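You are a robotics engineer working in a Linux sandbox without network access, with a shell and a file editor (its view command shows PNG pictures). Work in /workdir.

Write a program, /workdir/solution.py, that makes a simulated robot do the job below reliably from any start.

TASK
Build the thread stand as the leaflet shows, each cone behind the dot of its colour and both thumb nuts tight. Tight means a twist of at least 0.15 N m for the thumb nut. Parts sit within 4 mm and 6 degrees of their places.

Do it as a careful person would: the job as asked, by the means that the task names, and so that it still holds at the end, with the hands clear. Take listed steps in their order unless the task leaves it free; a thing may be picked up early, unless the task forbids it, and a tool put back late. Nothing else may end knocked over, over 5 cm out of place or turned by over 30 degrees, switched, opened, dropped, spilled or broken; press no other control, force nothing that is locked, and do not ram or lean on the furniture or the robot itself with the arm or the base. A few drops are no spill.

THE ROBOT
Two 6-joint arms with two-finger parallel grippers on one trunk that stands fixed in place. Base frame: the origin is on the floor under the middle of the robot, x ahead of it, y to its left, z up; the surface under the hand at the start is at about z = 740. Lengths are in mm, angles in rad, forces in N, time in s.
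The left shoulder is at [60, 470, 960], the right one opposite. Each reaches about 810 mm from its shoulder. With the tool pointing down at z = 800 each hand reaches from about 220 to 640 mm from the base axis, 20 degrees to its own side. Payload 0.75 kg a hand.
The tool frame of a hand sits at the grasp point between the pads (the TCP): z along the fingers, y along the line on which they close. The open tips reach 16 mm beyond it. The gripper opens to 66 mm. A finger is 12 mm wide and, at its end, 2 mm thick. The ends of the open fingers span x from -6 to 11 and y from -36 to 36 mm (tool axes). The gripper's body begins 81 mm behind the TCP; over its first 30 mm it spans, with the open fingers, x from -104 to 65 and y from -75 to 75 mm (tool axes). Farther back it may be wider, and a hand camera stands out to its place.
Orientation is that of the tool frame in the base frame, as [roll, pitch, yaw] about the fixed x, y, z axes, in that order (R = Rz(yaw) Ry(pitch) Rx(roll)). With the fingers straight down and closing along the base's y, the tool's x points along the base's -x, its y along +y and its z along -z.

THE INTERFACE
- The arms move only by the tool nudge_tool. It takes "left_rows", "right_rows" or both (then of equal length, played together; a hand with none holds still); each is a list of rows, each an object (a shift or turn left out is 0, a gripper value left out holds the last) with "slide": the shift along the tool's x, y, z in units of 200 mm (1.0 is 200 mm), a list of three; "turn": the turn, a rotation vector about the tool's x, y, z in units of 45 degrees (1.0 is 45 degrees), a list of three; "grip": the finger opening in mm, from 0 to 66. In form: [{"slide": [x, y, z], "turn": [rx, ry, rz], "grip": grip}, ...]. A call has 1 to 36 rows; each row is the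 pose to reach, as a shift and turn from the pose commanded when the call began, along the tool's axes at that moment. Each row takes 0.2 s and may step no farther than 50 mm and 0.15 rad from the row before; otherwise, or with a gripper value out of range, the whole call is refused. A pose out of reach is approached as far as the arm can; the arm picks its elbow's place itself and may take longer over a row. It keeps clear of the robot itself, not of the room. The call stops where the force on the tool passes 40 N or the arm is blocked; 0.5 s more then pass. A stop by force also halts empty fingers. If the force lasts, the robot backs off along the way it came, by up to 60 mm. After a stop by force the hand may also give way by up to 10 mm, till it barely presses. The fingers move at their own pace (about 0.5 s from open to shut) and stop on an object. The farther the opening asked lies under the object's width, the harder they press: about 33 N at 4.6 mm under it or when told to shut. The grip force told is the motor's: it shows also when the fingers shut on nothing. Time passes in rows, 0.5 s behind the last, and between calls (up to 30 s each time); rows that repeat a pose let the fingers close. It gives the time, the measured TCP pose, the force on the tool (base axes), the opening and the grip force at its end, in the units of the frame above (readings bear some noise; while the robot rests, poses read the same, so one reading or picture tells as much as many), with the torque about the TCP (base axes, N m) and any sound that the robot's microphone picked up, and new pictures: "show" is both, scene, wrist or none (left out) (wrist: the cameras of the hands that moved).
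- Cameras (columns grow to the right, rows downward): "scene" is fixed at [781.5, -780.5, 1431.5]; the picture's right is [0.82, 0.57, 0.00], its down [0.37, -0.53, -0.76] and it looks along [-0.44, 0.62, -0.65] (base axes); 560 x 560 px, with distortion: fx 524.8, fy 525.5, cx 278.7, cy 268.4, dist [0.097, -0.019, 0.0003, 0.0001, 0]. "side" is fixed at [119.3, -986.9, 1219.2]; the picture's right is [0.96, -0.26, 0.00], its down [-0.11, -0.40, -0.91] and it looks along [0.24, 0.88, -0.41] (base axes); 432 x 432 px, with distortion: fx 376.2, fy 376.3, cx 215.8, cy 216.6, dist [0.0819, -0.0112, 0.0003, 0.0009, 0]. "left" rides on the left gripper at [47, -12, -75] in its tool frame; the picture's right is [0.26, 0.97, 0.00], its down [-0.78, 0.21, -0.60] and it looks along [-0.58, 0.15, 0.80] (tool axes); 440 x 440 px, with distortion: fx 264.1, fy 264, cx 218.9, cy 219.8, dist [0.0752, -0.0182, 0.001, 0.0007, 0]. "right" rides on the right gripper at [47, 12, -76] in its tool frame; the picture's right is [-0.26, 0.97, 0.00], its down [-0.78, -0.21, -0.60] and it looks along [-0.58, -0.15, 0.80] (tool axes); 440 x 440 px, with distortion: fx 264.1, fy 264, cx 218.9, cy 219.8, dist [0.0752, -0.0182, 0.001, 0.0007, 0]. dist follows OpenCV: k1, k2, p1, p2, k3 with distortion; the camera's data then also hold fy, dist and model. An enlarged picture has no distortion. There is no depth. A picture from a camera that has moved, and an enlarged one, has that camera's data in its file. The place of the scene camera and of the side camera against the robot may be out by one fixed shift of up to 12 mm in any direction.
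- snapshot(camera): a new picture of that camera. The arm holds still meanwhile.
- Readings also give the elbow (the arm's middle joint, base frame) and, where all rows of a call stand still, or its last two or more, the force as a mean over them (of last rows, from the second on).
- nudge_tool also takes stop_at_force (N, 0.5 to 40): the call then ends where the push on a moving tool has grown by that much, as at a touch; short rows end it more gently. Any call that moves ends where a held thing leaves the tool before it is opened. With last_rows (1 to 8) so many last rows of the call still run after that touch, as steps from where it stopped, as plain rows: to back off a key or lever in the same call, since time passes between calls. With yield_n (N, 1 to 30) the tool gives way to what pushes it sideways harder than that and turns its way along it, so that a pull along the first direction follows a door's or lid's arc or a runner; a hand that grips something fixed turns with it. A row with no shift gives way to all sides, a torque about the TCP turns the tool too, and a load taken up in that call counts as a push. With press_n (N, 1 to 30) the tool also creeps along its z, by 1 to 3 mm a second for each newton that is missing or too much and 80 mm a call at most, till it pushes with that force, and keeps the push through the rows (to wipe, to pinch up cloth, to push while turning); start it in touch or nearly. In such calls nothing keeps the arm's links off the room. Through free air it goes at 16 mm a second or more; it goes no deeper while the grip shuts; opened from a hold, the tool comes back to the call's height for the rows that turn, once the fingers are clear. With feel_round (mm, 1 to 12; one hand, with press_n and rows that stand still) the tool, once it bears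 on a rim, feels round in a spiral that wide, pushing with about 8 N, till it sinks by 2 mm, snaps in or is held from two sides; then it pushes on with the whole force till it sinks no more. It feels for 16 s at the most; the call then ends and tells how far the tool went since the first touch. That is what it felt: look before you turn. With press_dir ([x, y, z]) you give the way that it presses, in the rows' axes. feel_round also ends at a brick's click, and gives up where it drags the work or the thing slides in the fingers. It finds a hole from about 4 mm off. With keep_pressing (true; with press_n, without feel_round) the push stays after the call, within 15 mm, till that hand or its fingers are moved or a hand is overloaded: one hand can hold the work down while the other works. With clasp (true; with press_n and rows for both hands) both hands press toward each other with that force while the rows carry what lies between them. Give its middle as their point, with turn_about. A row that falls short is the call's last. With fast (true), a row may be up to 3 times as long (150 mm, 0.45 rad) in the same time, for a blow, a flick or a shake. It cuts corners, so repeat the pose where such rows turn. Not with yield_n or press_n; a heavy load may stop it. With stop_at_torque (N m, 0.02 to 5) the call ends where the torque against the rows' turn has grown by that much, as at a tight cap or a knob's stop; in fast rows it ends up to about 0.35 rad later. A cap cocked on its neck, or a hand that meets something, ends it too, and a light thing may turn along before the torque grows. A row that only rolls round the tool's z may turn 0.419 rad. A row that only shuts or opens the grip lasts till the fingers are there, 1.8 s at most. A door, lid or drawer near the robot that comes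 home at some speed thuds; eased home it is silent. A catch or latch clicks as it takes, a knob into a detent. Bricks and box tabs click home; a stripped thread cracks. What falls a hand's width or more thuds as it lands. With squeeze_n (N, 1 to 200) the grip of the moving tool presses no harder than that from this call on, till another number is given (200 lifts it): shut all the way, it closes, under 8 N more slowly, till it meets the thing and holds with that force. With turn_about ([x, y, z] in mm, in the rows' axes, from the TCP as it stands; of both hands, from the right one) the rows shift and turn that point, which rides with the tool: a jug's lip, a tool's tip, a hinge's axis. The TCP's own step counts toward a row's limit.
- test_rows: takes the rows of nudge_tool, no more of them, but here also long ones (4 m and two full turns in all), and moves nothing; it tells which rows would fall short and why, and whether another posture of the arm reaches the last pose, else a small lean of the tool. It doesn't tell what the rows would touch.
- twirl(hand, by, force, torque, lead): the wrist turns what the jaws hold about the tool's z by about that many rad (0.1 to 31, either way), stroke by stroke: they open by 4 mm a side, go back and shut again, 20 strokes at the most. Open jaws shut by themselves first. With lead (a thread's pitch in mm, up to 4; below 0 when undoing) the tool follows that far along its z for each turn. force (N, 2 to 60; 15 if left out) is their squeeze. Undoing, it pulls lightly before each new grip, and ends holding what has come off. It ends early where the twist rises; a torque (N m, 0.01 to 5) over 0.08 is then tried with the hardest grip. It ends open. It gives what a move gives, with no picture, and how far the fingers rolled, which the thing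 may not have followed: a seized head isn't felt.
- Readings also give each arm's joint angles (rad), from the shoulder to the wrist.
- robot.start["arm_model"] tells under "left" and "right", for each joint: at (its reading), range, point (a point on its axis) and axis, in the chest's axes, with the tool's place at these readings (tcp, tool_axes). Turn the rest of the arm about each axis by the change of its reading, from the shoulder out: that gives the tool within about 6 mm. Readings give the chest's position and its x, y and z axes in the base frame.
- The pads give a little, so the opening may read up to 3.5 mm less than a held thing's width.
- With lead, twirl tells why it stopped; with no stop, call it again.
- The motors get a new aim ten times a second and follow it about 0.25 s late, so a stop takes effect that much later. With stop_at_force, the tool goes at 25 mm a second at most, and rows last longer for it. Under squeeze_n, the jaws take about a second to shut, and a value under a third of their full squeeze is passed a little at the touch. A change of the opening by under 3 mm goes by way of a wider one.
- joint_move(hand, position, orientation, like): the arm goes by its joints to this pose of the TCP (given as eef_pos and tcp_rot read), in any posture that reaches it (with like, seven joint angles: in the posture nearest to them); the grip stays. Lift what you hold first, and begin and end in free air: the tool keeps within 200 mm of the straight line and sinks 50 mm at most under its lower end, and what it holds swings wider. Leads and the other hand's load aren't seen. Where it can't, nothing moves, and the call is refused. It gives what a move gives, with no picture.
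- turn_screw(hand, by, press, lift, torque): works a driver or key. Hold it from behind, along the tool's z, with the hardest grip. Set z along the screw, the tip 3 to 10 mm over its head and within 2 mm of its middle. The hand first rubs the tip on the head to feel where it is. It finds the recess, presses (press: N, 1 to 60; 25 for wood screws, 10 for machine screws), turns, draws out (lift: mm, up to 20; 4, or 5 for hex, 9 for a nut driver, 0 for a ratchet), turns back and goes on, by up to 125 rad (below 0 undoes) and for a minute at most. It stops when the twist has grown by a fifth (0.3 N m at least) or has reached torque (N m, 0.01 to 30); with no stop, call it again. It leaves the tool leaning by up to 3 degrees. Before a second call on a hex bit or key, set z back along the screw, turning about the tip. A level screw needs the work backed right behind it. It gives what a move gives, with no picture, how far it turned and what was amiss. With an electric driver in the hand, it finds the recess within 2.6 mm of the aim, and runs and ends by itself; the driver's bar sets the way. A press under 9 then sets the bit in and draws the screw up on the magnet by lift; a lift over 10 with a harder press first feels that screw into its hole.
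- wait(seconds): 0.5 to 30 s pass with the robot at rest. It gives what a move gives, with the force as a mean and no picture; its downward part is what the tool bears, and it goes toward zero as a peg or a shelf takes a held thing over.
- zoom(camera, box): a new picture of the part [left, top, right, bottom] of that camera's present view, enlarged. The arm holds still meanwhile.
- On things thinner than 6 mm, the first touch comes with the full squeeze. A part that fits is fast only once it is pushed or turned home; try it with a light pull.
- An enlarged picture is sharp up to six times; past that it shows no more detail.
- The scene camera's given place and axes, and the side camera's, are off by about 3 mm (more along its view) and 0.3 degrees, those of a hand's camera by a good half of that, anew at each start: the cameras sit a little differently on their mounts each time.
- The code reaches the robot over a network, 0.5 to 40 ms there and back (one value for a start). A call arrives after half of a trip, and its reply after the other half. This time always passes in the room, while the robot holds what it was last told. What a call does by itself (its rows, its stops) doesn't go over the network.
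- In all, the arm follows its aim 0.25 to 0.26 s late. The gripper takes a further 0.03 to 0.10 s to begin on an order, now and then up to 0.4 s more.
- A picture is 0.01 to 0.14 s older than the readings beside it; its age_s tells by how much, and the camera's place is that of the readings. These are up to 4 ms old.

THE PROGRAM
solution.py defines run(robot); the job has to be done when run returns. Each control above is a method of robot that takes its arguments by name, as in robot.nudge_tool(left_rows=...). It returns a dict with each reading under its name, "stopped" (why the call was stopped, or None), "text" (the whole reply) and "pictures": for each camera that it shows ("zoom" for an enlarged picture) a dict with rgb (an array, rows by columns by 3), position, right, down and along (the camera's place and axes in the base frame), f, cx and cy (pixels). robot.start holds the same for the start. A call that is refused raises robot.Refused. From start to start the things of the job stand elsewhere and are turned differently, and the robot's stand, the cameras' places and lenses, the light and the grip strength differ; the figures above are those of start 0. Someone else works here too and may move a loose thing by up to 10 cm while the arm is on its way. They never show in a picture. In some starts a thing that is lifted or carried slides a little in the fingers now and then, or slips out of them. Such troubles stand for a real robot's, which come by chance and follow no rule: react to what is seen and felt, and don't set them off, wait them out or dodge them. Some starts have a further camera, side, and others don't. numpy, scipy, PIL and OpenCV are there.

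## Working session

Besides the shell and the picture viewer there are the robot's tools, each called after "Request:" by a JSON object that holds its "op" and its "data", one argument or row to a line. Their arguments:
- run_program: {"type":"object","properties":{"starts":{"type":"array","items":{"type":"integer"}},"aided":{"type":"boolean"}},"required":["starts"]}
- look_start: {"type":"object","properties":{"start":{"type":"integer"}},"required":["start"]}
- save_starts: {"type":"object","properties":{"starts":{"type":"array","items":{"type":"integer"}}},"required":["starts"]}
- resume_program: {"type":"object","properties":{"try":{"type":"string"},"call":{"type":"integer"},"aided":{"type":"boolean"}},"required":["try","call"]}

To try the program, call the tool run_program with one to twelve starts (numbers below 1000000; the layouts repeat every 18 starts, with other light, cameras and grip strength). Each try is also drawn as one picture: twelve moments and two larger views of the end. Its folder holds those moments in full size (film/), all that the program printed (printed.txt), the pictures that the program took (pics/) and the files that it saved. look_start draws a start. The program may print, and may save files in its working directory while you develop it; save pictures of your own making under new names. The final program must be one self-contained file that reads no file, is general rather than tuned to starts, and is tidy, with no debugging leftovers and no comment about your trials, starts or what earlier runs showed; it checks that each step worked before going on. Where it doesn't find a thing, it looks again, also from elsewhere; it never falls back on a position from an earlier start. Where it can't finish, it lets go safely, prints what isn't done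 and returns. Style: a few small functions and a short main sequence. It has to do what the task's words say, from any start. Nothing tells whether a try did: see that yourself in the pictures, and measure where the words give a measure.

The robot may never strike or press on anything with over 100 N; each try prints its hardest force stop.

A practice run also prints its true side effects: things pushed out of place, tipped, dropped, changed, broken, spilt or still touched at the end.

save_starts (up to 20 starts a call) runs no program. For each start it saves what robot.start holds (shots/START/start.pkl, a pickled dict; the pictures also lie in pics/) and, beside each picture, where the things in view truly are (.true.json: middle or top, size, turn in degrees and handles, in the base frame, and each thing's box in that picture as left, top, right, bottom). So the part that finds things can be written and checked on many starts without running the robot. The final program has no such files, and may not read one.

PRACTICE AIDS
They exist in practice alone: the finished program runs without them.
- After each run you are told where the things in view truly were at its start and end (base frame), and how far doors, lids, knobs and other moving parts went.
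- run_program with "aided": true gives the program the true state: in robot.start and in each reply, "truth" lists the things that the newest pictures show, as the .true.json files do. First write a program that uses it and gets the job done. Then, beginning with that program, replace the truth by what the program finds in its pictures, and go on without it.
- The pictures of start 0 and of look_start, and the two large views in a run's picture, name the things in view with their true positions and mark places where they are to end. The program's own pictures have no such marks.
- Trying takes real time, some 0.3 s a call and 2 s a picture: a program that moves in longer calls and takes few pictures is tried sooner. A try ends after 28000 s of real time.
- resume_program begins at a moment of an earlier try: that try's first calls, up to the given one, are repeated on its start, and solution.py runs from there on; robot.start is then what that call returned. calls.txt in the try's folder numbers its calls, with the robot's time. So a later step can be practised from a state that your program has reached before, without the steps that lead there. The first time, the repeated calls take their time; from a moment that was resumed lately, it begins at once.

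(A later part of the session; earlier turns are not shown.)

```bash
cd /workdir && cat src/40_arm.py
```

```text
# --------------------------------------------------------------------- arm

SAG = radians([0, 0.135, 0.11, 0.5, 0.4, 0])                # per N m of weight
FRICTION = radians([0.14, 0.1, 0.12, 0.24, 0.3, 0.25])      # how far a joint trails its aim
LOAD_FRICTION = radians([0, 0.09, 0.1, 0.1, 0.1, 0])        # more of that per N m
BACKLASH = radians([0.02, 0.01, 0.04, 0.05, 0.05, 0.07])
OPEN = 66.0
FINGER_SPHERES = [(4.5, 1, 15, 1.2), (6.5, 3, 6, 2.3), (9, 5.7, -5, 3.3), (11, 9, -16, 5), (13, 12, -28, 7),
                  (17, 17, -43, 10), (12, 17, -60, 11)]
HAND_SPHERES = [(0, y, -90, 21) for y in range(-57, 58, 19)] + [
    (15, 0, -94, 22), (-15, 0, -94, 22), (54, 14, -86, 15), (54, -14, -86, 15), (40, 0, -108, 20), (-80, 0, -120, 36),
    (-50, 0, -128, 28), (-15, 26, -116, 24), (-15, -26, -116, 24), (0, 0, -135, 38), (0, 0, -168, 38)]


def hand_spheres(gap):
    return HAND_SPHERES + [(x * across, (gap / 2 + y) * side, z, radius) for x, y, z, radius in FINGER_SPHERES
                           for across in (-1, 0, 1) for side in (1, -1)]


class Arm:
    """One arm. Its joint angles are the readings plus the calibrated offsets."""

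    def __init__(self, robot, side):
        self.robot, self.side = robot, side
        self.errors = np.zeros(14)      # joint offsets, camera mount, flex of shoulder and elbow
        self.reading, self.play, self.way = None, np.zeros(6), np.zeros(6)
        self.trim = np.zeros((2, 6))    # learnt additions to sag and friction
        self.load = self.hold = None    # the part in the fingers and its pose in the tool's frame
        self.note(robot.start)
        self.aim = self.read_pose
        self.start_view = View(robot.start['pictures'][side])
        self.mount = inv(self.read_pose) @ self.start_view.pose

    def note(self, reply):
        self.reply = reply
        self.gap = reply[self.side + '_finger_gap']
        self.read_pose = shift(reply[self.side + '_eef_pos'])
        self.read_pose[:3, :3] = Rotation.from_euler('xyz', reply[self.side + '_tcp_rot']).as_matrix()
        before, self.reading = self.reading, inverse(self.side, self.read_pose)
        if before is not None:
            self.play = np.clip(self.play + before - self.reading, -BACKLASH, BACKLASH)
        if self.load:
            self.load.pose = self.tool @ self.hold

    def settle(self, aim=None):
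        """Commands a pose outright; without one, that in which the arm now rests."""
        if aim is None:
            aim, self.trim[0] = forward(self.side, self.reading - SAG * weight_torque(self.reading)), 0
        self.aim, angles = aim, Rotation.from_matrix(aim[:3, :3]).as_euler('xyz')
        self.note(self.robot.joint_move(hand=self.side, position=aim[:3, 3].tolist(), orientation=angles.tolist(),
                                        like=list(self.reply[self.side + '_joint angles'])))

    def has_lost_load(self):
        return self.load and self.gap < self.load.kind.width - 6

    def leeway(self, q):
        """How far each joint is from its nearer limit."""
        low, high = JOINT_LIMITS + self.errors[:6]
        return np.minimum(q - low, high - q)

    def nearest(self, tools):
        """Joint angles for tool poses, cut to the joints' limits."""
        return inverse(self.side, tools).clip(*(JOINT_LIMITS + self.errors[:6]))

    def offsets(self, q, errors=None):
        errors = self.errors if errors is None else errors
        return errors[:6] + weight_torque(q) * np.r_[0, errors[12:], 0, 0, 0]

    @property
    def q(self):
        return self.reading + self.play + self.offsets(self.reading)

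    @property
    def tool(self):
        return forward(self.side, self.q)

    def camera(self, joints, errors):
        return forward(self.side, joints + self.offsets(joints, errors)) @ self.mount @ twist(errors[6:12])

    def look(self, part, margin):
        """A picture enlarged to a part and so many mm around it."""
        whole = self.start_view
        whole.pose = self.camera(self.reading + self.play, self.errors)
        edges, pixels, _ = projected(whole, part.kind.outline, part.pose)
        if len(edges) < 8:
            return self.picture()
        margin *= whole.scale(put(part.pose, edges[:, :3].mean(0)))
        half = np.clip((np.ptp(pixels, axis=0).max() / 2 + margin) / whole.size, 1 / 12, 1 / 2)
        middle = np.clip((pixels.min(0) + pixels.max(0)) / 2 / whole.size, half, 1 - half)
        return self.picture(np.r_[middle - half, middle + half])

    def picture(self, box=(0, 0, 1, 1)):
        """A picture from this hand, with the fingers masked out."""
        box = np.multiply(box, self.start_view.size).round().tolist()
        view = View(self.robot.zoom(camera=self.side, box=box)['pictures']['zoom'])
        view.joints = self.reading + self.play
        view.pose = self.camera(view.joints, self.errors)
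        pad = self.gap / 2 + (1.2 if self.load else 0)
        finger = np.array([(side * x, pad + y, z) for side in (1, -1) for x, y, z in
                           [(8, -1.5, 18.5), (8, 4, 18.5), (28, 5, -42), (28, 29, -42), (20, 7, -70), (20, 29, -70)]])
        return view.without([put(self.tool, finger * [1, side, 1]) for side in (1, -1)])

    def spheres(self, q, gap, loaded):
        """Centres and radii of spheres that fill the hand, its load and the forearm."""
        hand = hand_spheres(gap)
        if self.load and loaded:
            hand += [(*put(self.hold, sphere[:3]), sphere[3]) for sphere in self.load.kind.spheres]
        hand = np.array(hand)
        _, wrist, tool = links(self.side, q)
        forearm = put(wrist, [(0, 0, -z) for z in range(0, 250, 50)])
        return np.concatenate([put(tool, hand[:, :3]), forearm], -2), np.r_[hand[:, 3], [38] * 5]

    @property
    def bodies(self):
        return [box(shift(centre), r, r, -r, r, r) for centre, r in zip(*self.spheres(self.q, self.gap, False))]

    def lengths(self, path):
        """How many plain rows each stretch of a joint path takes."""
        steps = np.linspace([self.q, *path[:-1]], path, 9)
        poses = forward(self.side, steps)
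        moves = untwist((inv(poses[:-1]) @ poses[1:]).reshape(-1, 4, 4)).reshape(8, -1, 2, 3)
        return np.maximum(8 * (norm(moves, axis=-1) / [45, 0.14]).max((0, 2)), abs(steps[-1] - steps[0]).max(1) / 0.2)

    def aims(self, path, counts):
        """Poses to command so that the soft joints follow a path; the last comes twice."""
        steps = np.vstack([np.linspace(a, b, count + 1)[1:] for a, b, count in zip([self.q, *path], path, counts)])
        steps, ways = np.vstack([steps, steps[-1]]), [np.zeros(6)]
        for change in np.diff([self.q, *steps], axis=0):
            ways.append(np.clip(ways[-1] + change / radians(0.08), -1, 1))
        ways, self.way, torque = np.array(ways[1:]), ways[-1], weight_torque(steps)
        lead = ways * (FRICTION + LOAD_FRICTION * abs(torque) + self.trim[1]) - SAG * torque + self.trim[0]
        return forward(self.side, steps - self.offsets(steps) + ways * BACKLASH + lead)

    def learn(self, goal):
        """Trims the allowance for sag and friction by where the joints came to rest."""
        miss = np.clip(goal - self.q, -0.015, 0.015) * (abs(self.way) > 0.9)
        self.trim = np.clip(self.trim + [0.4 * miss, 0.2 * miss * self.way], -0.03, 0.03)

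    def rows(self, aims, grip=None):
        """Rows for nudge_tool that lead through these poses."""
        steps = untwist(inv(self.aim) @ aims)
        self.aim = aims[-1]
        return [{'slide': (step[:3] / 200).tolist(), 'turn': (step[3:] / (pi / 4)).tolist(),
                 **({} if grip is None else {'grip': float(grip)})} for step in steps]


def send(aims, grip=None, **options):
    """Commands one or both arms through poses."""
    arm, poses = next(iter(aims.items()))
    for first in range(0, len(poses), 36):
        rows = {arm.side + '_rows': arm.rows(aims[arm][first:first + 36], grip) for arm in aims}
        reply = arm.robot.nudge_tool(**rows, **options)
        for arm in aims:
            arm.note(reply)
        if reply['stopped'] and 'stop_at_torque' not in options:
            raise Trouble(reply['stopped'])


def set_fingers(arms, grip):
    send({arm: arm.aim[None] for arm in arms}, grip)


def roll(arm, angle, **options):
    """Screws the tool about its own axis, and gives the twist against it at the end in N m; infinite after a stop."""
    start, before = arm.aim, arm.reading[5]
    angles = np.r_[np.linspace(0, angle, 2 + int(abs(angle) / 0.4))[1:], angle, angle]
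    send({arm: start @ spin(2, angles) @ up(PITCH * angles / 2 / pi)}, **options)
    if arm.reply['stopped']:
        arm.settle(start @ spin(2, arm.reading[5] - before))
        return np.inf
    return -arm.read_pose[:3, 2] @ arm.reply[arm.side + '_torque']


def follow(paths, grip=None, pace=2.0, free=True):
    """Leads one or both arms along joint paths, in step."""
    counts = (np.max([arm.lengths(path) for arm, path in paths.items()], 0) / pace).astype(int) + 1
    send({arm: arm.aims(path, counts) for arm, path in paths.items()}, grip, fast=True)
    if free:
        for arm, path in paths.items():
            arm.learn(path[-1])


def glide(tools, grip=None, pace=0.5, free=True):
    """Takes one or both tools straight to poses."""
    paths = {arm: np.unwrap([arm.q, *inverse(arm.side, between(arm.tool, tool))], axis=0) for arm, tool in tools.items()}
    count = min(len(path) for path in paths.values()) - 1
    follow({arm: path[-count:] for arm, path in paths.items()}, grip, pace, free)


def steer(tools, tolerance, grip=None, point=(0, 0, 10)):
    """Glides and corrects until a point of the first tool is within a tolerance along x, y and z."""
    arm, tool = next(iter(tools.items()))
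    tool, trim = forward(arm.side, inverse(arm.side, tool)), arm.trim
    for _ in range(6):
        glide(tools, grip)
        miss = put(tool, point) - put(arm.tool, point)
        log('steer', miss)
        if norm(miss / tolerance) < 1:
            return
    arm.trim = trim
```

```bash
cd /workdir && cat src/50_world.py src/60_plan.py
```

```text
# ------------------------------------------------------------------- bench

ERROR_SPREAD = np.r_[radians([2, 2, 2, 2.5, 2.5, 2.5]), 2, 2, 2, radians([0.25] * 3), radians([0.03, 0.05])]
SIGHT_SPREAD = np.r_[0.3, 0.3, 0.3, radians([0.07] * 3)]


class Bench:
    """What is known of the robot's errors and of the things on the table."""

    def __init__(self, robot):
        self.robot = robot
        self.arms = [Arm(robot, side) for side in SIDES]
        self.place = np.zeros(3)        # x, y and heading of the base
        self.doubt = np.diag(np.r_[ERROR_SPREAD, ERROR_SPREAD, 100, 100, 1] ** 2)
        self.colours, self.parts, self.fixtures, self.trays = [], [], [], []
        self.leaflet = self.rack = None
        self.worktop = None             # the stretch of table that the trays span
        self.reserved = []              # room where nothing is to be set down
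        self.missing = []               # parts that were not found again
        self.random = np.random.default_rng(0)

    @property
    def base(self):
        return shift([*self.place[:2], TABLE]) @ spin(2, self.place[2])

    @property
    def loose(self):
        """The turned parts that stand on the table."""
        return [part for part in self.parts if isinstance(part.kind, Round) and not part.seated]

    def in_rack(self, part):
        return part.kind is POST and distances(part.pose[None, :3, 3], [self.rack]).min() < 0 and slant(part.pose) < 0.2

    def other(self, arm):
        return self.arms[1 - self.arms.index(arm)]

    def calibrate(self, arm, view, match, moved=0.0):
        """Kalman update of an arm's errors and the base's place from one sighting of the base."""
        seen = inv(view.pose) @ match.pose
        carry = np.kron(np.eye(2), seen[:3, :3])
        carry[:3, 3:] = np.cross(seen[:3, 3], seen[:3, :3], axis=0)
        noise = carry @ inv(match.information) @ carry.T + np.diag(SIGHT_SPREAD ** 2)
        own = np.r_[14 * self.arms.index(arm) + np.arange(14), 28:31]
        self.doubt += np.diag(np.r_[0.005 * ERROR_SPREAD, 0.005 * ERROR_SPREAD, moved, moved, moved / 150] ** 2)

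        def miss(x):
            base = shift([*x[14:16], TABLE]) @ spin(2, x[16])
            return untwist(inv(arm.camera(view.joints, x[:14])) @ base @ inv(seen))

        state = before = np.r_[self.arms[0].errors, self.arms[1].errors, self.place]
        slopes = np.zeros((6, len(state)))
        for _ in range(3):
            now = miss(state[own])
            slopes[:, own] = np.transpose([miss(state[own] + step) - now for step in 1e-5 * np.eye(17)]) / 1e-5
            gain = self.doubt @ slopes.T @ inv(slopes @ self.doubt @ slopes.T + noise)
            state = before - gain @ (now - slopes @ (state - before))
        self.doubt -= gain @ slopes @ self.doubt
        self.doubt = (self.doubt + self.doubt.T) / 2
        former = self.base
        self.arms[0].errors, self.arms[1].errors, self.place = np.split(state, [14, 28])
        for part in self.parts:
            part.pose = self.base @ inv(former) @ part.pose if part.seated else part.pose
        view.pose = arm.camera(view.joints, arm.errors)

    def bodies(self, ignored=None):
        """All that a hand must keep clear of."""
        bodies = [box(np.eye(4), 2000, 2000, 0, TABLE), box(np.eye(4), 182, 650, 0, 835),
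                  box(self.base, 177, 55, 0, PLATE, 14), *self.fixtures]
        bodies += [box(self.base @ shift([x, y, 0]), min(r, 11), min(r, 11), low, high, 2.5)
                   for x, y, r, low, _, high in BASE_SOLIDS]
        skipped = [ignored] + [arm.load for arm in self.arms]
        return bodies + [body for part in self.parts if part not in skipped for body in part.bodies]

    def floor(self, pose):
        """The height of what a loose part stands on."""
        for frame, half, height in [(self.base, (177, 55), PLATE)] + [(t, (115, 157), TRAY_FLOOR) for t in self.trays]:
            if (abs((inv(frame) @ pose)[:2, 3]) < half).all():
                return TABLE + height
        return TABLE

    def masked(self, view, wanted=None):
        """A view without the parts that may hide the wanted part, or the base."""
        near = [part for part in self.parts if wanted is None or part.top[2] > wanted.pose[2, 3] + 5
                and apart(shift(part.top), view.pose) < apart(shift(wanted.top), view.pose) - 8]
        return view.without([corners(body, 2) for part in near for body in part.bodies])

    def sight_base(self, arm, moved=1.0):
        """Improves the calibration and the base's place; false if the base is plainly not where it was."""
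        view = self.masked(arm.picture())
        match = fit(view, base_outline, self.base, [8, 8, 8, 2, 2, 2], [14, 9, 5, 3, 2])
        log('base', arm.side, match.share, match.count, untwist(inv(self.base) @ match.pose) * [1, 1, 1, 57, 57, 57], view=view if self.parts else None, shape=base_outline, pose=match.pose)
        if match.share > 0.65 and match.count > 45:
            self.calibrate(arm, view, match, moved)
        return match.share > 0.45 or match.count <= 40 * match.share

    def note_fixtures(self, views):
        self.trays = [find_tray(views, side) for side in SIDES]
        rack, sheet = find_rack(views, self.trays), find_leaflet(views)
        self.leaflet, self.rack = box(sheet, 215, 153, -6, 4), box(rack, 75, 18, 0, TRAY_FLOOR + RACK.height)
        prop = shift([*sheet[:2, 3], TABLE]) @ spin(2, heading(sheet)) @ shift([0, 60, 0])
        self.fixtures = [self.rack, box(find_wall(views) @ shift([-200, 0, 0]), 205, 900, 0, 900),
                         self.leaflet, box(prop, 190, 70, 0, 120)]
        self.fixtures += [box(rack @ shift([x, -58, 0]), 2.3, 2.3, 0, 14, 2.3) for x in (-70, 0, 70)]
        bar, brims = find_bar(views).pose, []
        for tray, x, y in [(tray, 118, 160) for tray in self.trays] + [(up(TABLE - bar[2, 3]) @ bar, 182, 30)]:
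            brims.append(put(tray, rectangle((0, 0, 0), x, y, 0, 10)[:, :3])[:, :2])
            self.fixtures += [box(tray, x, y, 0, TRAY_FLOOR - 3)]
            self.fixtures += [box(tray @ shift([side * (x - 2.5), 0, 0]), 2.5, y, 0, TRAY_RIM) for side in (1, -1)]
            self.fixtures += [box(tray @ shift([0, side * (y - 2.5), 0]), x, 2.5, 0, TRAY_RIM) for side in (1, -1)]
        self.worktop = cv2.convexHull(np.float32(np.vstack(brims)))
        self.parts += [Part(POST, rack @ spin(2, yaw) @ shift([50, 0, TRAY_FLOOR])) for yaw in (0, pi)]

    def note_bar(self, views):
        if any(part.kind is BAR and part.seated for part in self.parts):
            return
        match = find_bar(views)
        log('bar', match.share, match.pose[:3, 3])
        if match.share > 0.35:
            self.parts = [part for part in self.parts if part.kind is not BAR] + [Part(BAR, match.pose)]

    def note_round_parts(self, views):
        """Replaces the loose turned parts by those that these views show."""
        former, self.missing = self.loose + self.missing, []
        self.parts = [part for part in self.parts if part not in former]
        sockets = [box(self.base @ shift([*at, 0]), 11, 11, PLATE, SOCKET_TOP) for at in SOCKETS]
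        views = [view.without([corners(body, 2) for body in sockets + [self.leaflet]]) for view in views]
        for kind in (CONE, DISH, HOLDER, NUT, BOBBIN):
            found = [(match, view) for view in views
                     for match in find_round(self.masked(view), kind, (170, -700), (700, 1400))]
            for match, view in sorted(found, key=lambda pair: -pair[0].count * pair[0].share):
                pose = lowered(view, kind, match.pose, self.floor(match.pose))
                if distances(pose[None, :3, 3] + [0, 0, 4], [b for p in self.parts for b in p.bodies]).min() > 6:
                    part = Part(kind, pose, cone_colour(view, pose) if kind is CONE else None)
                    leaning = (old for old in alike(former, part) if slant(old.pose) > 0.2 and norm(old.top - part.top) < 8)
                    self.parts.append(next(leaning, part))
        former.sort(key=lambda part: -min([apart(part.pose, twin.pose) for twin in alike(self.loose, part)] + [999]))
        for part in former:
            if len(alike(self.loose + self.missing, part)) < len(alike(former, part)):
                (self.parts if self.search(part, views) else self.missing).append(part)

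    def note_posts(self, views):
        """Checks that the loose posts are where they last rested, and else searches for them."""
        views = [view.without([corners(self.rack, 2)]) for view in views]
        for post in (part for part in self.parts if part.kind is POST and not part.seated):
            match = cross_check(views, POST, post.home, [4, 4, 0.1, 0.3, 0.3, 2], [12, 8, 5, 3])
            post.pose = find_ends(views, post.pose) if match.share < 0.5 and self.search(post, views) else match.pose

    def search(self, part, views):
        """Looks for a fallen part ever farther from the way along which it was carried; true if it is found."""
        views = [self.masked(view) for view in views]
        spots = shift([*itertools.product(range(200, 801, 50), range(-700, 701, 50), [0])])
        for spot in spots[np.argsort(apart(spots, part.home) + apart(spots, part.pose))[:130]]:
            match = find_fallen(views, part.kind, up(self.floor(spot)) @ spot)
            if match.share > 0.6:
                part.pose = part.home = match.pose
                return True
        return False


def alike(parts, sample):
    return [part for part in parts if part.kind is sample.kind and part.colour == sample.colour]


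def lowered(view, kind, pose, floor):
    """A sighted pose moved along the line of sight until it stands on a floor."""
    sight = put(pose, [0, 0, kind.height]) - view.pose[:3, 3]
    return shift(sight * (floor - pose[2, 3]) / sight[2]) @ pose


def cone_colour(view, pose):
    return colour_name(colour_at(view, put(pose, arc((0, 0, 97), 19, 0)[:, :3])))


def distances(points, bodies):
    """From each point to each body; negative inside."""
    poses, halves, rounding = (np.array(column, np.float32) for column in zip(*bodies))
    frames = inv(poses)
    x, y, z = (abs(np.float32(points) @ frames[:, i, :3].T + frames[:, i, 3]) - halves[:, i] for i in range(3))

    def joined(a, b):
        return np.hypot(a.clip(0), b.clip(0)) + np.maximum(a, b).clip(None, 0)

    return joined(joined(x + rounding, y + rounding) - rounding, z)


# ---------------------------------------------------------------- planning

STANDOFF, NUT_REACH = 50.0, 546.0


def clearances(arm, q, gap, bodies, loaded=False):
    """From each of the arm's spheres to each body near them, for any number of postures."""
    centres, radii = arm.spheres(q, gap, loaded)
    some = centres.reshape(-1, len(radii), 3)[:, ::7].reshape(-1, 3)
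    near = distances(np.unique((some / 40).round() * 40, axis=0), bodies).min(0)
    return distances(centres, [body for body, far in zip(bodies, near) if far < max(near.min(), 0) + 150]) - radii[:, None]


def cost_of(arm, tools, gap, bodies):
    """How awkward each tool pose is; infinite where it is out of reach or blocked. Plans leave a reserve."""
    q, reserve = inverse(arm.side, tools), bool(arm.load)
    cost, ok = np.full(q.shape[:-1], np.inf), arm.leeway(q).min(-1) > -0.05 * reserve
    if ok.any():
        room = clearances(arm, q[ok], gap, bodies).min(-2)
        strain = 30 * ((0.25 - arm.leeway(q[ok])).clip(0) ** 2).sum(-1) + 0.1 * abs(q[ok][:, 5])
        cost[ok] = np.where(room.min(-1) > -3 * reserve, ((10 - room).clip(0) ** 2).sum(-1) / 10 + strain, np.inf)
    return cost


def visit_cost(arm, tools, kind, lift, bodies):
    """The cost of coming to tool poses with open fingers and of lifting from them, or the reverse."""
    gap = opening(kind)
    return (cost_of(arm, tools, gap, bodies) + cost_of(arm, tools @ up(-STANDOFF / 2), gap, bodies) / 2
            + cost_of(arm, tools @ up(-STANDOFF), OPEN, bodies) / 2 + cost_of(arm, up(lift) @ tools, gap, bodies) / 2)


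def opening(kind):
    return kind.width + 11


def room_along(arm, path, gap, bodies):
    """The least clearance on a joint path, leaving out what is as near at one of its ends."""
    steps = np.vstack([np.linspace(a, b, 3 + int(abs(b - a).max() / 0.05)) for a, b in zip(path, path[1:])])
    room = clearances(arm, steps, gap, bodies, True)
    return room[room < np.minimum(room[0], room[-1]) - 2].min(initial=99)


def way_up(arm, q, gap, bodies):
    """Postures that rise from one, after a step aside if something is close over it."""
    options = []
    for aside in [np.zeros(3), *arc((0, 0, 5), 20, 0, 8)[:, :3], *arc((0, 0, 5), 45, 0, 8)[:, :3]]:
        way = arm.nearest(shift(aside) @ up(np.arange(0 if aside.any() else 50, 301, 50)) @ forward(arm.side, q))
        options.append((min(room_along(arm, [q, *way], gap, bodies), 15) - norm(aside) / 7, way))
        if options[0][0] > 8:
            break
    return max(options, key=lambda option: option[0])[1]


def travel(bench, arm, goal, grip=None):
    """Moves an arm to a posture, rising as high as it must to keep clear of things."""
    bodies, gap, options = bench.bodies() + bench.other(arm).bodies, max(arm.gap, grip or 0), []
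    rise, fall = (way_up(arm, end, gap, bodies) for end in (arm.q, goal))
    for first, last in sorted(itertools.product((0, 1, 2, 3, 4, 5, 7), repeat=2), key=sum):
        path = [*rise[:first], *fall[:last][::-1], goal]
        options.append((room_along(arm, [arm.q, *path], gap, bodies), path))
        if options[-1][0] > 30:
            break
    room, path = max(options, key=lambda option: option[0] - len(option[1]) / 10)
    log('travel', room, len(path), len(rise), len(fall)) if room < 10 or len(rise) + len(fall) > 12 else None
    if room < 0:
        raise Trouble('there is no free way for the %s arm' % arm.side)
    follow({arm: path}, grip, 0.6 if room < 20 else 1.2 if arm.load else 1.8)


def posture(arm, x, y, z, yaw, lean):
    """Joint angles for a pose of the left hand, or its mirror image for the right; in degrees."""
    side = SIDES[arm.side]
    return arm.nearest(shift([x, side * y, z]) @ pointing(radians(-side * yaw), radians(lean)))


def park(bench, arm):
    rest = posture(arm, 270, 450, 1060, 0, 0)
    if abs(arm.q - rest).max() > 0.1:
        travel(bench, arm, rest)


def call_up(bench, arm):
    """Clears the table for one arm."""
    if not bench.other(arm).load:
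        park(bench, bench.other(arm))


@dataclass
class Seat:
    """Where a part belongs: its pose on the base, and how far above that it meets its pin or socket."""
    kind: object
    place: np.ndarray
    depth: float
    colour: str = None
    part: Part = None

    @property
    def grips(self):
        return self.kind.grips[:5 if self.kind is POST else 8]


def best_carry(bench, part, start, end, depth, grips):
    """The cheapest (cost, arm, grip in the part's frame) to take a part from one pose to another."""
    bodies, options = bench.bodies(part), []
    choices = part.kind.turns[:, None] @ grips
    for arm in bench.arms:
        cost = visit_cost(arm, start @ choices, part.kind, 45, bodies)
        if np.isfinite(cost).any():
            cost += visit_cost(arm, end @ choices, part.kind, depth + 20, bodies).min(0) + 0.1 * np.arange(len(grips)) ** 2
        best = np.unravel_index(cost.argmin(), cost.shape)
        options.append((cost[best], arm, choices[best]))
    return min(options, key=lambda option: option[0])


def best_turn(bench, arm, pose, depth):
    """The cheapest (cost, turn of the part) to put a part at a pose as it is held."""
    kind = arm.load.kind
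    cost = visit_cost(arm, up(3) @ pose @ kind.turns @ inv(arm.hold), kind, depth + 10, bench.bodies())
    return cost.min(), kind.turns[cost.argmin()]


def best_relay(bench, part, seat):
    """The cheapest (cost, arm, grip) to take a part to a spot from where it can go on to its seat, if it has one."""
    options = [(np.inf, None, None)]
    for spot in free_spots(bench, part):
        cost, arm, grip = best_carry(bench, part, part.pose, spot, 30, part.kind.grips)
        options.append((cost + (cost < np.inf and onward_cost(bench, part, spot, seat)), arm, grip))
    return min(options, key=lambda option: option[0])


def onward_cost(bench, part, spot, seat):
    return 2 * best_carry(bench, part, spot, bench.base @ seat.place, seat.depth, seat.grips)[0] if seat else 0


def best_handover(bench, part, seat):
    """Giver, its grip, the taker's grip and the part's pose for passing a part from hand to hand."""
    bodies, kind = bench.bodies(part), part.kind
    giver = min(bench.arms, key=lambda arm: 0 if arm.load else norm(shoulder(arm.side) - part.top))
    taker, choices = bench.other(giver), kind.turns[:, None] @ kind.grips
    if giver.load:
        misfit = norm((giver.hold @ choices)[..., :3, :3] - np.eye(3), axis=(2, 3))
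        fetch = np.where(misfit == misfit.min(), 0, np.inf)
    else:
        fetch = visit_cost(giver, part.pose @ choices, kind, 45, bodies)
    bring = visit_cost(taker, bench.base @ seat.place @ choices, kind, seat.depth + 20, bodies)
    bring[:], bring[:, len(seat.grips):] = bring.min(0), np.inf
    middles = shift([(x, y, 900) for x in (300, 360, 420) for y in (-60, 0, 60)])
    meetings, options = (middles[:, None] @ Round.turns[::2]).reshape(-1, 4, 4), [(np.inf,)]
    gives, takes = ([(choice, cost + visit_cost(arm, meetings @ choice, kind, 0, bodies))
                     for choice, cost in zip(choices[costs < np.inf], costs[costs < np.inf])]
                    for arm, costs in ((giver, fetch), (taker, bring)))
    hand = np.array(hand_spheres(opening(kind)))
    for (give, first), (take, second) in itertools.product(gives, takes):
        spans = norm(put(give, hand[:, :3])[:, None] - put(take, hand[:, :3]), axis=2)
        room = (spans - hand[:, 3] - hand[:, 3:]).min()
        if room > 8:
            options.append(((first + second).min() - min(room, 30) / 5, give, take, meetings[(first + second).argmin()]))
    cost, *plan = min(options, key=lambda option: option[0])
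    if np.isinf(cost):
        raise Trouble('the %s cannot be passed from hand to hand' % kind.name)
    return giver, *plan


def best_slide(bench):
    """The shortest free shift of the base after which an upright hand reaches each nut."""
    slides = np.array([(x, y, 0) for x in range(-150, 1, 5) for y in range(-150, 151, 5)])
    sockets = put(shift(slides) @ bench.base, [(*at, 0) for at in SOCKETS])
    reach = np.min([norm((sockets - shoulder(side))[..., :2], axis=2) for side in SIDES], 0).max(1)
    rim = put(bench.base, rectangle((0, 0, 10), 177, 55, 0, 10, 14)[:, :3])
    cost = norm(slides, axis=1) + 10 * (reach - NUT_REACH + 8 * slides.any(1)).clip(0)
    for slide in slides[np.argsort(cost)]:
        if not slide.any() or distances(np.vstack(np.linspace(rim, rim + slide, 9)[1:]), bench.fixtures).min() > 3:
            return slide


def free_spots(bench, part):
    """Poses where a part could stand in between, those that both arms reach well first."""
    spots = shift([(x, y, 0) for x in range(250, 600, 12) for y in range(-264, 265, 24)])
    spots[:, 2, 3] = [bench.floor(spot) for spot in spots]
    brim = shift(arc((0, 0, 0), min(part.kind.radius, 20), 0, 6)[:, :3])
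    level = [all(bench.floor(point) == spot[2, 3] for point in spot @ brim) for spot in spots]
    bodies = bench.bodies(part) + bench.reserved
    upright = [box(pose, *half[:2], -900, 900, corner) if slant(pose) < 0.1 else (pose, half, corner)
               for pose, half, corner in bodies]
    tall = np.array([corners(body)[:, 2].max() for body in bodies]) > spots[:, 2, 3:] + 2
    room = np.where(tall, distances(spots[:, :3, 3], upright), np.inf).min(1) - part.kind.radius
    cost = np.hypot(spots[:, 0, 3] - 60, abs(spots[:, 1, 3]) + 470) - 3 * room.clip(None, 30)
    chosen = []
    for i in np.argsort(cost):
        inside = cv2.pointPolygonTest(bench.worktop, spots[i, :2, 3].tolist(), True) - part.kind.radius
        if level[i] and min(room[i], inside) > 8 and all(apart(spots[i], other) > 40 for other in chosen):
            chosen.append(spots[i])
    return chosen[:10]
```

```bash
cd /workdir && cat src/70_skills.py
```

```text
# ----------------------------------------------------------------- looking

FIRST_LOOKS = [(350, 130, 1050, 70, -5), (380, 160, 1050, 35, 0), (300, 120, 1060, 45, 0), (420, 200, 1050, 90, 5)]
SURVEY = [(300, 120, 1060, 20, -10), (340, 110, 1060, 0, -20), (290, 320, 1070, 10, -10), (290, 510, 1070, 10, -10),
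          (440, 410, 1060, 0, -20), (490, 480, 1040, 5, -3), (480, 260, 1040, 10, -3), (490, 260, 1060, 90, -20),
          (350, 130, 1050, 70, -5)]
TILES = [(0, 0, 0.56, 0.56), (0.44, 0, 1, 0.56), (0.22, 0.3, 0.78, 0.86)]
CALIBRATION = [(60, 260, -100, 0), (0, 260, -40, 5), (60, 260, 30, 0), (40, 260, 100, 0), (0, 190, 150, -20),
               (70, 180, 80, -5), (0, 180, 0, 10), (70, 180, -70, -10), (20, 190, -150, -20)]


def locate_base(bench, arm, moved=0):
    """Finds the base anew and reads the colours of its dots."""
    call_up(bench, arm)
    cargo = [put(inv(bench.base), corners(body, 2)) for part in bench.parts if part.seated for body in part.bodies]
    for place in FIRST_LOOKS:
        travel(bench, arm, posture(arm, *place), OPEN)
        view = arm.picture()
        match = find_base(view, cargo, bench.base)
        log('locate', arm.side, match.share, match.count, view=view, shape=base_outline, pose=match.pose)
        colours = dot_colours(view, match.pose)
        if match.share > 0.6 and match.count > 90 and (bench.colours or set(colours) == set(HUES)):
            if not bench.colours:
                bench.place, bench.colours = np.r_[match.pose[:2, 3], heading(match.pose)], colours
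            return bench.calibrate(arm, view, match, moved)
    raise Trouble('the base was not found')


def calibrate(bench, arm):
    """Looks at the base from all round."""
    locate_base(bench, arm)
    side = SIDES[arm.side]
    for along, height, yaw, lean in CALIBRATION:
        point = bench.base[:3, 3] + [0, side * along, PLATE]
        bearing = np.arctan2(*(point - shoulder(arm.side))[1::-1])
        tool = shift(point) @ pointing(bearing - side * radians(yaw), radians(lean)) @ shift([20, 0, -height])
        travel(bench, arm, arm.nearest(tool))
        if not bench.sight_base(arm, moved=0):
            locate_base(bench, arm, 100)


def survey(bench, arm):
    """Wide and enlarged views of this arm's half of the table, from other places each time."""
    call_up(bench, arm)
    wide, close = [], []
    for place in SURVEY:
        aside = bench.random.uniform([-30, -50, 0, -25, -5], [20, 0, 0, 25, 5]) * bool(bench.parts)
        travel(bench, arm, posture(arm, *(place + aside)), OPEN)
        wide.append(arm.picture())
        close += [arm.picture(tile) for tile in TILES]
    return wide, close


def sideways(kind, grip):
    """Whether a post is gripped across, so that the hand's camera sees neither of its ends well."""
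    return kind is POST and grip[2, 2] > -0.6


def measure(bench, arm, part, spread, rise=4.0, askew=0.3):
    """Fits a part in a close picture. It may lie so many mm aside and higher, and a held one may have swivelled."""
    kind, size, other = part.kind, part.kind.height + part.kind.radius, bench.other(arm)
    tilt, swivel = askew + size / 130, 200 / (size + 30) * (arm.load is part)
    hidden = arm.load.bodies if arm.load not in (None, part) and kind is not FOOT else []
    if kind is POST and other.load is part:
        tilt, hidden = 2.5 * tilt, other.bodies
    if kind is POST and part.pose[2, 3] < TABLE + SOCKET_TOP - 10:
        hidden.append(box(part.pose, 6, 6, 0, 30))
    view = bench.masked(arm.look(part, spread + 8), part).without([corners(body, 2) for body in hidden])
    slack = [spread, spread, rise, tilt, tilt + swivel, 5]
    if not arm.load and sideways(kind, inv(part.pose) @ arm.tool):
        slack = [0.1, spread, 0.1, tilt, 0.1, 1]
    match = seek_part(view, kind, part.pose, slack, heading(inv(part.pose) @ arm.tool))
    log('measure', kind.name.replace('post foot', 'foot'), arm.side, match.share, match.count, match.pose[:3, 3] - part.pose[:3, 3], np.degrees(slant(match.pose)), view=view, shape=kind.outline, pose=match.pose, extra=(part.pose, arm.tool, bench.base, arm.load is part, spread, rise))
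    return match


# ---------------------------------------------------------------- handling

def sight_grip(bench, arm, part, grip, spread):
    """Measures a part that is to be taken, and gives how far the grip is from where it was expected."""
    by_rack = sideways(part.kind, grip) and bench.in_rack(part)
    match = measure(bench, arm, Part(RACK, part.pose) if by_rack else part, spread)
    if match.share < 0.62 and not by_rack:
        wider = measure(bench, arm, part, spread, **({'rise': 15} if part.kind is POST else {'askew': 6}))
        match = wider if wider.share > 0.62 else match
    if match.share < 0.45:
        raise Trouble('the %s is not where it was' % part.kind.name)
    moved, part.pose = apart(*[match.pose, part.pose] @ grip @ up(-25)), match.pose
    return moved


def reach_for(bench, arm, part, grip):
    """Brings the open fingers around a part from over it, looking on the way, and gives its pose."""
    gap, moved = opening(part.kind), sight_grip(bench, arm, part, grip, 12)
    for _ in range(3):
        if moved > 14 and np.isinf(cost_of(arm, part.pose @ grip @ up([0, -30]), gap, bench.bodies(part))).any():
            raise Trouble('the %s has been moved' % part.kind.name)
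        steer({arm: part.pose @ grip @ up(-30)}, (2.5, 2.5, 5), max(gap, 50))
        moved = sight_grip(bench, arm, part, grip, 5)
        if moved < 8:
            break
    else:
        raise Trouble('the %s does not keep still' % part.kind.name)
    if gap < 50:
        set_fingers([arm], gap)
    steer({arm: part.pose @ grip}, 1.5)
    return part.pose


def hover(bench, arm, part, grip):
    travel(bench, arm, inverse(arm.side, part.pose @ grip @ up(-STANDOFF)), OPEN)


def grasp(bench, part, grips):
    for arm, grip in grips.items():
        hover(bench, arm, part, grip)
    seen = {arm: reach_for(bench, arm, part, grip) for arm, grip in grips.items()}
    set_fingers(grips, 0)
    log('gap', [arm.gap for arm in grips])
    if any(abs(arm.gap - part.kind.width + 1) > 5 for arm in grips):
        raise Trouble('the fingers missed the %s' % part.kind.name)
    for arm in grips:
        arm.load, arm.hold = part, inv(arm.tool) @ seen[arm]
    check_hold(bench, grips)


def pick(bench, part, grips):
    """Grasps and lifts a part; one that lies goes higher, as it may swing down."""
    arm = next(iter(grips))
    if len(grips) == 1:
        call_up(bench, arm)
    part.home, racked = part.pose, bench.in_rack(part)
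    grasp(bench, part, grips)
    part.home = part.pose
    glide({arm: up(45 + 40 * slant(part.home)) @ arm.tool for arm in grips})
    if racked:
        stayed, rose = (measure(bench, arm, Part(RACK, pose), 4, askew=3) for pose in (part.home, part.pose))
        if rose.share > max(stayed.share, 0.7) and rose.pose[2, 3] > part.home[2, 3] + 22:
            lower([arm], part.home)
            raise Trouble('the post sticks in its rack')
    check_hold(bench, grips)


def find_swung(arm):
    """The best match for a held part that has swung far round between the fingertips."""
    view, kind, pivot = arm.picture(), arm.load.kind, arm.tool @ up(10)
    poses = pivot @ spin(1, radians(np.arange(-90, 91, 5))) @ inv(pivot) @ arm.load.pose
    matches = (fit(view, kind.outline, pose, [3, 1, 3, 2, 5, 2], [14, 9, 5, 3], inv(pose) @ pivot) for pose in poses)
    return max(matches, key=lambda match: match.share * min(match.count, 80))


def check_hold(bench, arms):
    """Measures how the part lies in the fingers."""
    if any(arm.has_lost_load() for arm in arms):
        raise Trouble('a part has slipped out of the fingers')
    for arm in arms:
        part, kind = arm.load, arm.load.kind
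        part.pose = arm.tool @ arm.hold
        match = measure(bench, arm, part, 3, 3)
        if match.share < 0.6 and len(arms) == 1 and kind is not POST:
            swung = find_swung(arm)
            log('swung', swung.share, swung.count, np.degrees(slant(swung.pose)))
            match = swung if swung.share > max(0.6, match.share + 0.2) else match
        if match.share < 0.4:
            raise Trouble('the %s is not in the fingers as it should be' % kind.name)
        if not sideways(kind, arm.hold):
            part.pose, arm.hold = match.pose, inv(arm.tool) @ match.pose
        log('hold', arm.hold[:3, 3], np.degrees(arm.hold[:2, 2]), arm.gap)


def holding(arms, pose):
    """The tool poses that bring the held part to a pose."""
    return {arm: pose @ inv(arm.hold) for arm in arms}


def carry(bench, arm, pose, depth):
    """Takes the held part over a pose, and gives that pose turned as it suits the arm."""
    cost, turn = best_turn(bench, arm, pose, depth)
    if np.isinf(cost):
        raise Trouble('the %s cannot be put there as it is held' % arm.load.kind.name)
    travel(bench, arm, inverse(arm.side, up(depth + 30) @ pose @ turn @ inv(arm.hold)))
    check_hold(bench, [arm])
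    return pose @ turn


def let_go(arms):
    """Opens the fingers, draws back and gives the part."""
    part = arms[0].load
    set_fingers(arms, opening(part.kind))
    for arm in arms:
        arm.load = None
    glide({arm: arm.tool @ up(-STANDOFF) for arm in arms})
    return part


def lower(arms, pose):
    """Stands the held part down at a pose from over it."""
    steer(holding(arms, up(36) @ pose), (2, 2, 5), point=arms[0].hold[:3, 3])
    glide(holding(arms, up(-4) @ pose), pace=0.3, free=False)
    glide({arm: arm.tool for arm in arms}, free=False)
    let_go(arms).pose = pose


def set_down(bench, arm, seat=None):
    """Stands the held part on a free spot, if possible on one from where it can go on to a seat."""
    spots = free_spots(bench, arm.load) + [arm.load.home]
    costs = [best_turn(bench, arm, spot, 10)[0] + min(onward_cost(bench, arm.load, spot, seat), 500) for spot in spots]
    costs[-1] += 1000
    log('relay', spots[np.argmin(costs)][:3, 3], min(costs))
    lower([arm], carry(bench, arm, spots[np.argmin(costs)], 10))


def hand_over(bench, part, seat):
    """Passes a part from one hand to the other, which it gives."""
    giver, give, take, meeting = best_handover(bench, part, seat)
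    log('plan', giver.side, give[2, 3], np.degrees(np.arcsin(-give[2, 0])), take[2, 3], np.degrees(np.arcsin(-take[2, 0])), meeting[:3, 3])
    if not giver.load:
        pick(bench, part, {giver: give})
    travel(bench, giver, inverse(giver.side, meeting @ inv(giver.hold)))
    check_hold(bench, [giver])
    grasp(bench, part, {bench.other(giver): take})
    let_go([giver])
    park(bench, giver)
    return bench.other(giver)


def move_aside(bench, parts, room):
    """Moves the first of these parts that a hand can take out of a room."""
    bench.reserved = [room]
    for part in parts:
        cost, arm, grip = best_relay(bench, part, None)
        if cost < np.inf:
            log('plan', 'room', part.kind.name, part.pose[:3, 3])
            pick(bench, part, {arm: grip})
            set_down(bench, arm)
            break
    bench.reserved = []


def make_room(bench, part):
    """Moves the loose part that is most in the way to another one."""
    near = min(map(shoulder, SIDES), key=lambda point: norm(point - part.top))
    front = part.top + 90 * (near - part.top) / norm(near - part.top)
    others = [other for other in bench.loose if other is not part and apart(other.pose, shift(front)) < 120]
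    others.sort(key=lambda other: distances(front[None], other.bodies).min())
    move_aside(bench, others, box(shift(front), 120, 120, 0, 1, 120))


def choose(bench, seat):
    """The nearest part that suits a seat."""
    suited = [part for part in alike(bench.parts, seat) if not part.seated]
    if not suited:
        raise Trouble('no %s was found' % seat.kind.name)
    return min(suited, key=lambda part: apart(part.pose, bench.base @ seat.place))


def fetch(bench, seat):
    """Gets a part for a seat into a hand that can fit it, and gives that arm."""
    goal = bench.base @ seat.place
    for arm in bench.arms:
        if arm.load:
            fits = best_turn(bench, arm, goal, seat.depth)[0] < np.inf and not sideways(seat.kind, arm.hold)
            return arm if fits or seat.kind is not POST else hand_over(bench, arm.load, seat)
    part = choose(bench, seat)
    for detour in (4, 12, 24, 48):
        cost, arm, grip = best_carry(bench, part, part.pose, goal, seat.depth, seat.grips)
        relay = best_relay(bench, part, seat) if cost > detour and part.kind is not POST else (np.inf,)
        if cost < relay[0] / 3 + detour:
            log('direct', cost, arm.side, np.degrees(np.arcsin(-grip[2, 0])))
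            pick(bench, part, {arm: grip})
            return arm
        if part.kind is POST:
            return hand_over(bench, part, seat)
        if np.isinf(relay[0]):
            make_room(bench, part)
        else:
            pick(bench, part, {relay[1]: relay[2]})
            set_down(bench, relay[1], seat)
    raise Trouble('the %s is out of reach' % part.kind.name)


# -------------------------------------------------------------- assembling

STROKE, TIGHT = 5.6, 0.15
TRIES = shift([(0, 0, 0)] * 3 + [*arc((0, 0, 0), 1, 0, 4)[:, :3], *arc((0, 0, 0), 2, 0, 5)[:, :3]])


def draw_base_closer(bench):
    """Slides the base by its far socket if an upright hand could not reach a nut."""
    slide = shift(best_slide(bench))
    if not slide[:3, 3].any():
        return
    lane = box(shift(slide[:3, 3] / 2) @ bench.base, *(abs(slide[:3, 3] @ bench.base[:3, :2]) / 2 + [187, 65]), 0, 50)
    for part in bench.loose:
        if distances(part.pose[None, :3, 3], [lane]).min() < part.kind.radius:
            move_aside(bench, [part], lane)
    sockets = sorted(bench.base @ shift([(*at, 0) for at in SOCKETS]), key=lambda socket: socket[1, 3])
    arm, socket = max(zip(bench.arms, sockets), key=lambda pair: apart(shift(shoulder(pair[0].side)), pair[1]))
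    tools = (socket @ SOCKET.turns[:, None] @ SOCKET.grips).reshape(-1, 4, 4)
    cost = visit_cost(arm, tools, SOCKET, 30, bench.bodies())
    if np.isinf(cost.min()):
        raise Trouble('the base is out of reach')
    tool = tools[cost.argmin()]
    call_up(bench, arm)
    travel(bench, arm, inverse(arm.side, tool @ up(-STANDOFF)), opening(SOCKET))
    steer({arm: tool @ up(-25)}, 3)
    steer({arm: tool}, 2)
    set_fingers([arm], 0)
    glide({arm: slide @ tool}, pace=0.1, free=False)
    log('drawn', slide[:3, 3], arm.tool[:3, 3] - (slide @ tool)[:3, 3], arm.reply[arm.side + '_wrist_force'])
    glide({arm: arm.tool}, free=False)
    set_fingers([arm], opening(SOCKET))
    glide({arm: arm.tool @ up(-STANDOFF)})
    locate_base(bench, arm, 50)


def engage(arms, mouth, point=(0, 0, 0), sink=4.0):
    """Lowers a point of the held part onto its pin or into its socket; false if it rests on the edge."""
    arm, foot = arms[0], put(arms[0].hold, point)
    steer(holding(arms, up(10) @ mouth), (2, 2, 4), point=foot)
    steer(holding(arms, up(4) @ mouth), (0.8, 0.8, 4), point=foot)
    glide(holding(arms, up(-10) @ mouth), pace=0.1, free=False)
    log('engage', put(arm.tool, foot) - put(mouth, point), arm.reply[arm.side + '_wrist_force'])
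    return put(arm.tool, foot)[2] < put(mouth, point)[2] - sink


def push_home(bench, arms, pose, depth):
    """Lowers the engaged part to a pose in stages, and tells whether it is seen to be there."""
    def short(height):
        return max(arm.tool[2, 3] - tool[2, 3] for arm, tool in holding(arms, up(height) @ pose).items())

    for height in [*np.arange(depth - 22, 10, -30), -6]:
        glide(holding(arms, up(height) @ pose), pace=0.3, free=False)
        log('down', short(height), arms[0].reply[arms[0].side + '_wrist_force'])
        if height > 0 and short(height) > 10:
            return False
    check_hold(bench, arms)
    log('home', short(0), apart(arms[0].load.pose, pose))
    return short(0) < 4


def sight_seat(bench, arm, seat):
    """Takes the held part over its seat and gives that pose; a socket or a stud is measured by itself."""
    place = inv(bench.base) @ carry(bench, arm, bench.base @ seat.place, seat.depth)
    if not bench.sight_base(arm):
        raise Trouble('the base is not where it was')
    pose, guide = bench.base @ place, {POST: SOCKET, NUT: STUD}.get(seat.kind)
    if guide:
        outwards = np.sign(arm.tool[:3, 1] @ (pose - bench.base)[:3, 3])
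        glide({arm: arm.tool @ shift([0, 25 * outwards, 0] if guide is SOCKET else [-25, 0, 0])})
        match = measure(bench, arm, Part(guide, up(seat.depth - guide.height) @ pose), 4, 0.1)
        if match.share > 0.5 and apart(match.pose, pose) < 7:
            pose[:2, 3] = match.pose[:2, 3]
    if seat.kind is POST:
        sight_foot(bench, arm)
    return pose


def sight_foot(bench, arm):
    """Corrects the held post's lean by a close look at its foot."""
    match = measure(bench, arm, Part(FOOT, arm.load.pose), 4, 0.1)
    if match.share > 0.6:
        old, new = arm.hold[:3, 3], (inv(arm.tool) @ match.pose)[:3, 3]
        arm.hold = twist(np.r_[0, 0, 0, np.cross(old, new) / (old @ old)]) @ arm.hold


def fit_on(bench, seat):
    """Fetches a part and puts it onto its seat, trying all around while it rests on an edge."""
    arm = fetch(bench, seat)
    for offset in TRIES:
        pose = sight_seat(bench, arm, seat)
        if (engage([arm], offset @ up(seat.depth) @ pose, sink=min(4, 0.4 * seat.depth))
                and push_home(bench, [arm], pose, seat.depth)):
            glide(holding([arm], pose), free=False)
            return leave(bench, [arm], seat, pose)
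        glide(holding([arm], up(seat.depth + 30) @ pose), pace=0.3, free=False)
        check_hold(bench, [arm])
    raise Trouble('the %s does not go on' % seat.kind.name)


def leave(bench, arms, seat, pose):
    """Lets go of a part on its seat and checks that it stays there."""
    part = let_go(arms)
    part.pose = pose
    for arm in arms:
        for _ in range(2):
            match = measure(bench, arm, part, 3)
            if match.share > 0.4 and norm(Part(part.kind, match.pose).top - part.top) < 7 + (part.top[2] - TABLE) / 50:
                break
            glide({arm: up(30) @ arm.tool})
        else:
            raise Trouble('the %s does not sit in its place' % part.kind.name)
    part.seated, seat.part = True, part


def spanning(bar, hole, towards):
    """A pose of the bar, the same way round as the given one, with one hole at a point; and that hole."""
    way = np.subtract(towards, hole) / norm(np.subtract(towards, hole))
    end = np.array([-160 * np.sign(way @ bar[:3, 0]), 0, 0])
    x, y, z = way * np.sign(way @ bar[:3, 0])
    return shift(hole) @ spin(2, np.arctan2(y, x)) @ spin(1, -np.arcsin(z)) @ shift(-end), end


def lift_bar(bench, bar, goal, height):
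    bodies, grips = bench.bodies(bar), {}
    for arm in bench.arms:
        choices = BAR.turns[int(bar.pose[1, 0] * SIDES[arm.side] > 0)] @ BAR.grips
        cost = (visit_cost(arm, bar.pose @ choices, BAR, 45, bodies) + BAR.demerits
                + visit_cost(arm, goal @ choices, BAR, height, bodies))
        if np.isinf(cost.min()):
            raise Trouble('the guide bar is out of reach')
        grips[arm] = choices[cost.argmin()]
        log('plan', arm.side, BAR.styles[cost.argmin()], cost.min())
        park(bench, arm)
    pick(bench, bar, grips)
    glide(holding(bench.arms, up(goal[2, 3] + height - bar.pose[2, 3]) @ bar.pose))


def fit_bar(bench, seat):
    """Lifts the bar with both hands and lowers it over one stud, then over the other."""
    arms, bar = bench.arms, choose(bench, seat)
    posts = sorted((part for part in bench.parts if part.kind is POST), key=lambda post: post.top[1])
    goal = up(-seat.depth) @ spanning(bar.pose, posts[0].top, posts[1].top)[0]
    if not arms[0].load:
        lift_bar(bench, bar, goal, seat.depth + 35)
    for offset in TRIES:
        glide(holding(arms, up(seat.depth + 35) @ goal), free=False)
        check_hold(bench, arms)
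        for arm, post in zip(arms, posts):
            match = measure(bench, arm, post, 4, 0.1)
            post.pose = match.pose if match.share > 0.5 else post.pose
        right, left = (put(offset, post.top) for post in posts)
        goal = inv(offset) @ up(-seat.depth) @ spanning(goal, right, left)[0]
        if (engage(arms, *spanning(goal, right, left + [0, 0, 20]))
                and engage(arms[::-1], *spanning(goal, left, right - [0, 0, 17])) and push_home(bench, arms, goal, seat.depth)):
            leave(bench, arms, seat, goal)
            return bench.fixtures.append(box(goal, 172, 17, -200, 0))
    raise Trouble('the guide bar does not go on')


def wind_back(bench, arm, nut):
    """Turns the open hand back round a nut and centres it there."""
    set_fingers([arm], opening(NUT))
    steer({arm: up(4) @ nut.pose @ spin(2, heading(arm.tool)) @ NUT.grips[0]}, 3)
    roll(arm, -STROKE / 2 - arm.q[5])
    match = measure(bench, arm, nut, 3, 2)
    if match.share < 0.3:
        raise Trouble('the thumb nut is not on its stud')
    nut.pose = shift(match.pose[:3, 3])
    steer({arm: nut.pose @ spin(2, heading(arm.tool)) @ NUT.grips[0]}, (1.5, 1.5, 2.2))


def twist_borne(arm):
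    """Grips a nut, turns on in small steps and gives the most twist felt beyond the wrist's own friction."""
    idle, most = roll(arm, 0.1), 0.0
    set_fingers([arm], 0)
    for _ in range(14):
        most = max(most, roll(arm, 0.025) - idle)
        log('proof', idle, -arm.read_pose[:3, 2] @ arm.reply[arm.side + '_torque'], arm.reading[5], arm.gap)
        if most > 1.6 * TIGHT:
            break
    return most


def leave_nut(bench, arm, nut):
    """Lets go of a tight nut; if the twisting has drawn its post up, pushes that down again."""
    for _ in range(3):
        set_fingers([arm], opening(NUT))
        rise = measure(bench, arm, nut, 3, 2).pose[2, 3] - (TABLE + POST_FOOT + 200 + BAR.height)
        log('rise', rise)
        if rise < 1.8:
            break
        set_fingers([arm], 0)
        glide({arm: up(-rise - 8) @ arm.tool}, pace=0.1, free=False)
        glide({arm: arm.tool}, free=False)
    set_fingers([arm], opening(NUT))
    glide({arm: arm.tool @ up(-STANDOFF)})
    if abs(rise) > 3.5:
        raise Trouble('the thumb nut does not lie on the bar')


def tighten(bench, seat):
    """Runs a nut down its stud, stroke by stroke, until it lies on the bar and bears the twist."""
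    nut = seat.part
    arm = min(bench.arms, key=lambda arm: norm(shoulder(arm.side) - nut.top))
    choices = NUT.turns @ NUT.grips[0]
    call_up(bench, arm)
    grip = choices[abs(inverse(arm.side, nut.pose @ choices)[:, 5]).argmin()]
    hover(bench, arm, nut, grip)
    nut.pose = shift(reach_for(bench, arm, nut, grip)[:3, 3])
    wind_back(bench, arm, nut)
    for _ in range(12):
        set_fingers([arm], 0)
        felt = roll(arm, STROKE / 2 - arm.q[5], stop_at_torque=TIGHT)
        log('stroke', felt, arm.reading[5], arm.gap, arm.reply[arm.side + '_grip_force'], arm.reply['stopped'])
        wind_back(bench, arm, nut)
        log('nut z', nut.pose[2, 3] - TABLE - POST_FOOT - 208)
        if felt > TIGHT and twist_borne(arm) > 1.15 * TIGHT:
            break
    else:
        raise Trouble('the thumb nut does not get tight')
    leave_nut(bench, arm, nut)
```

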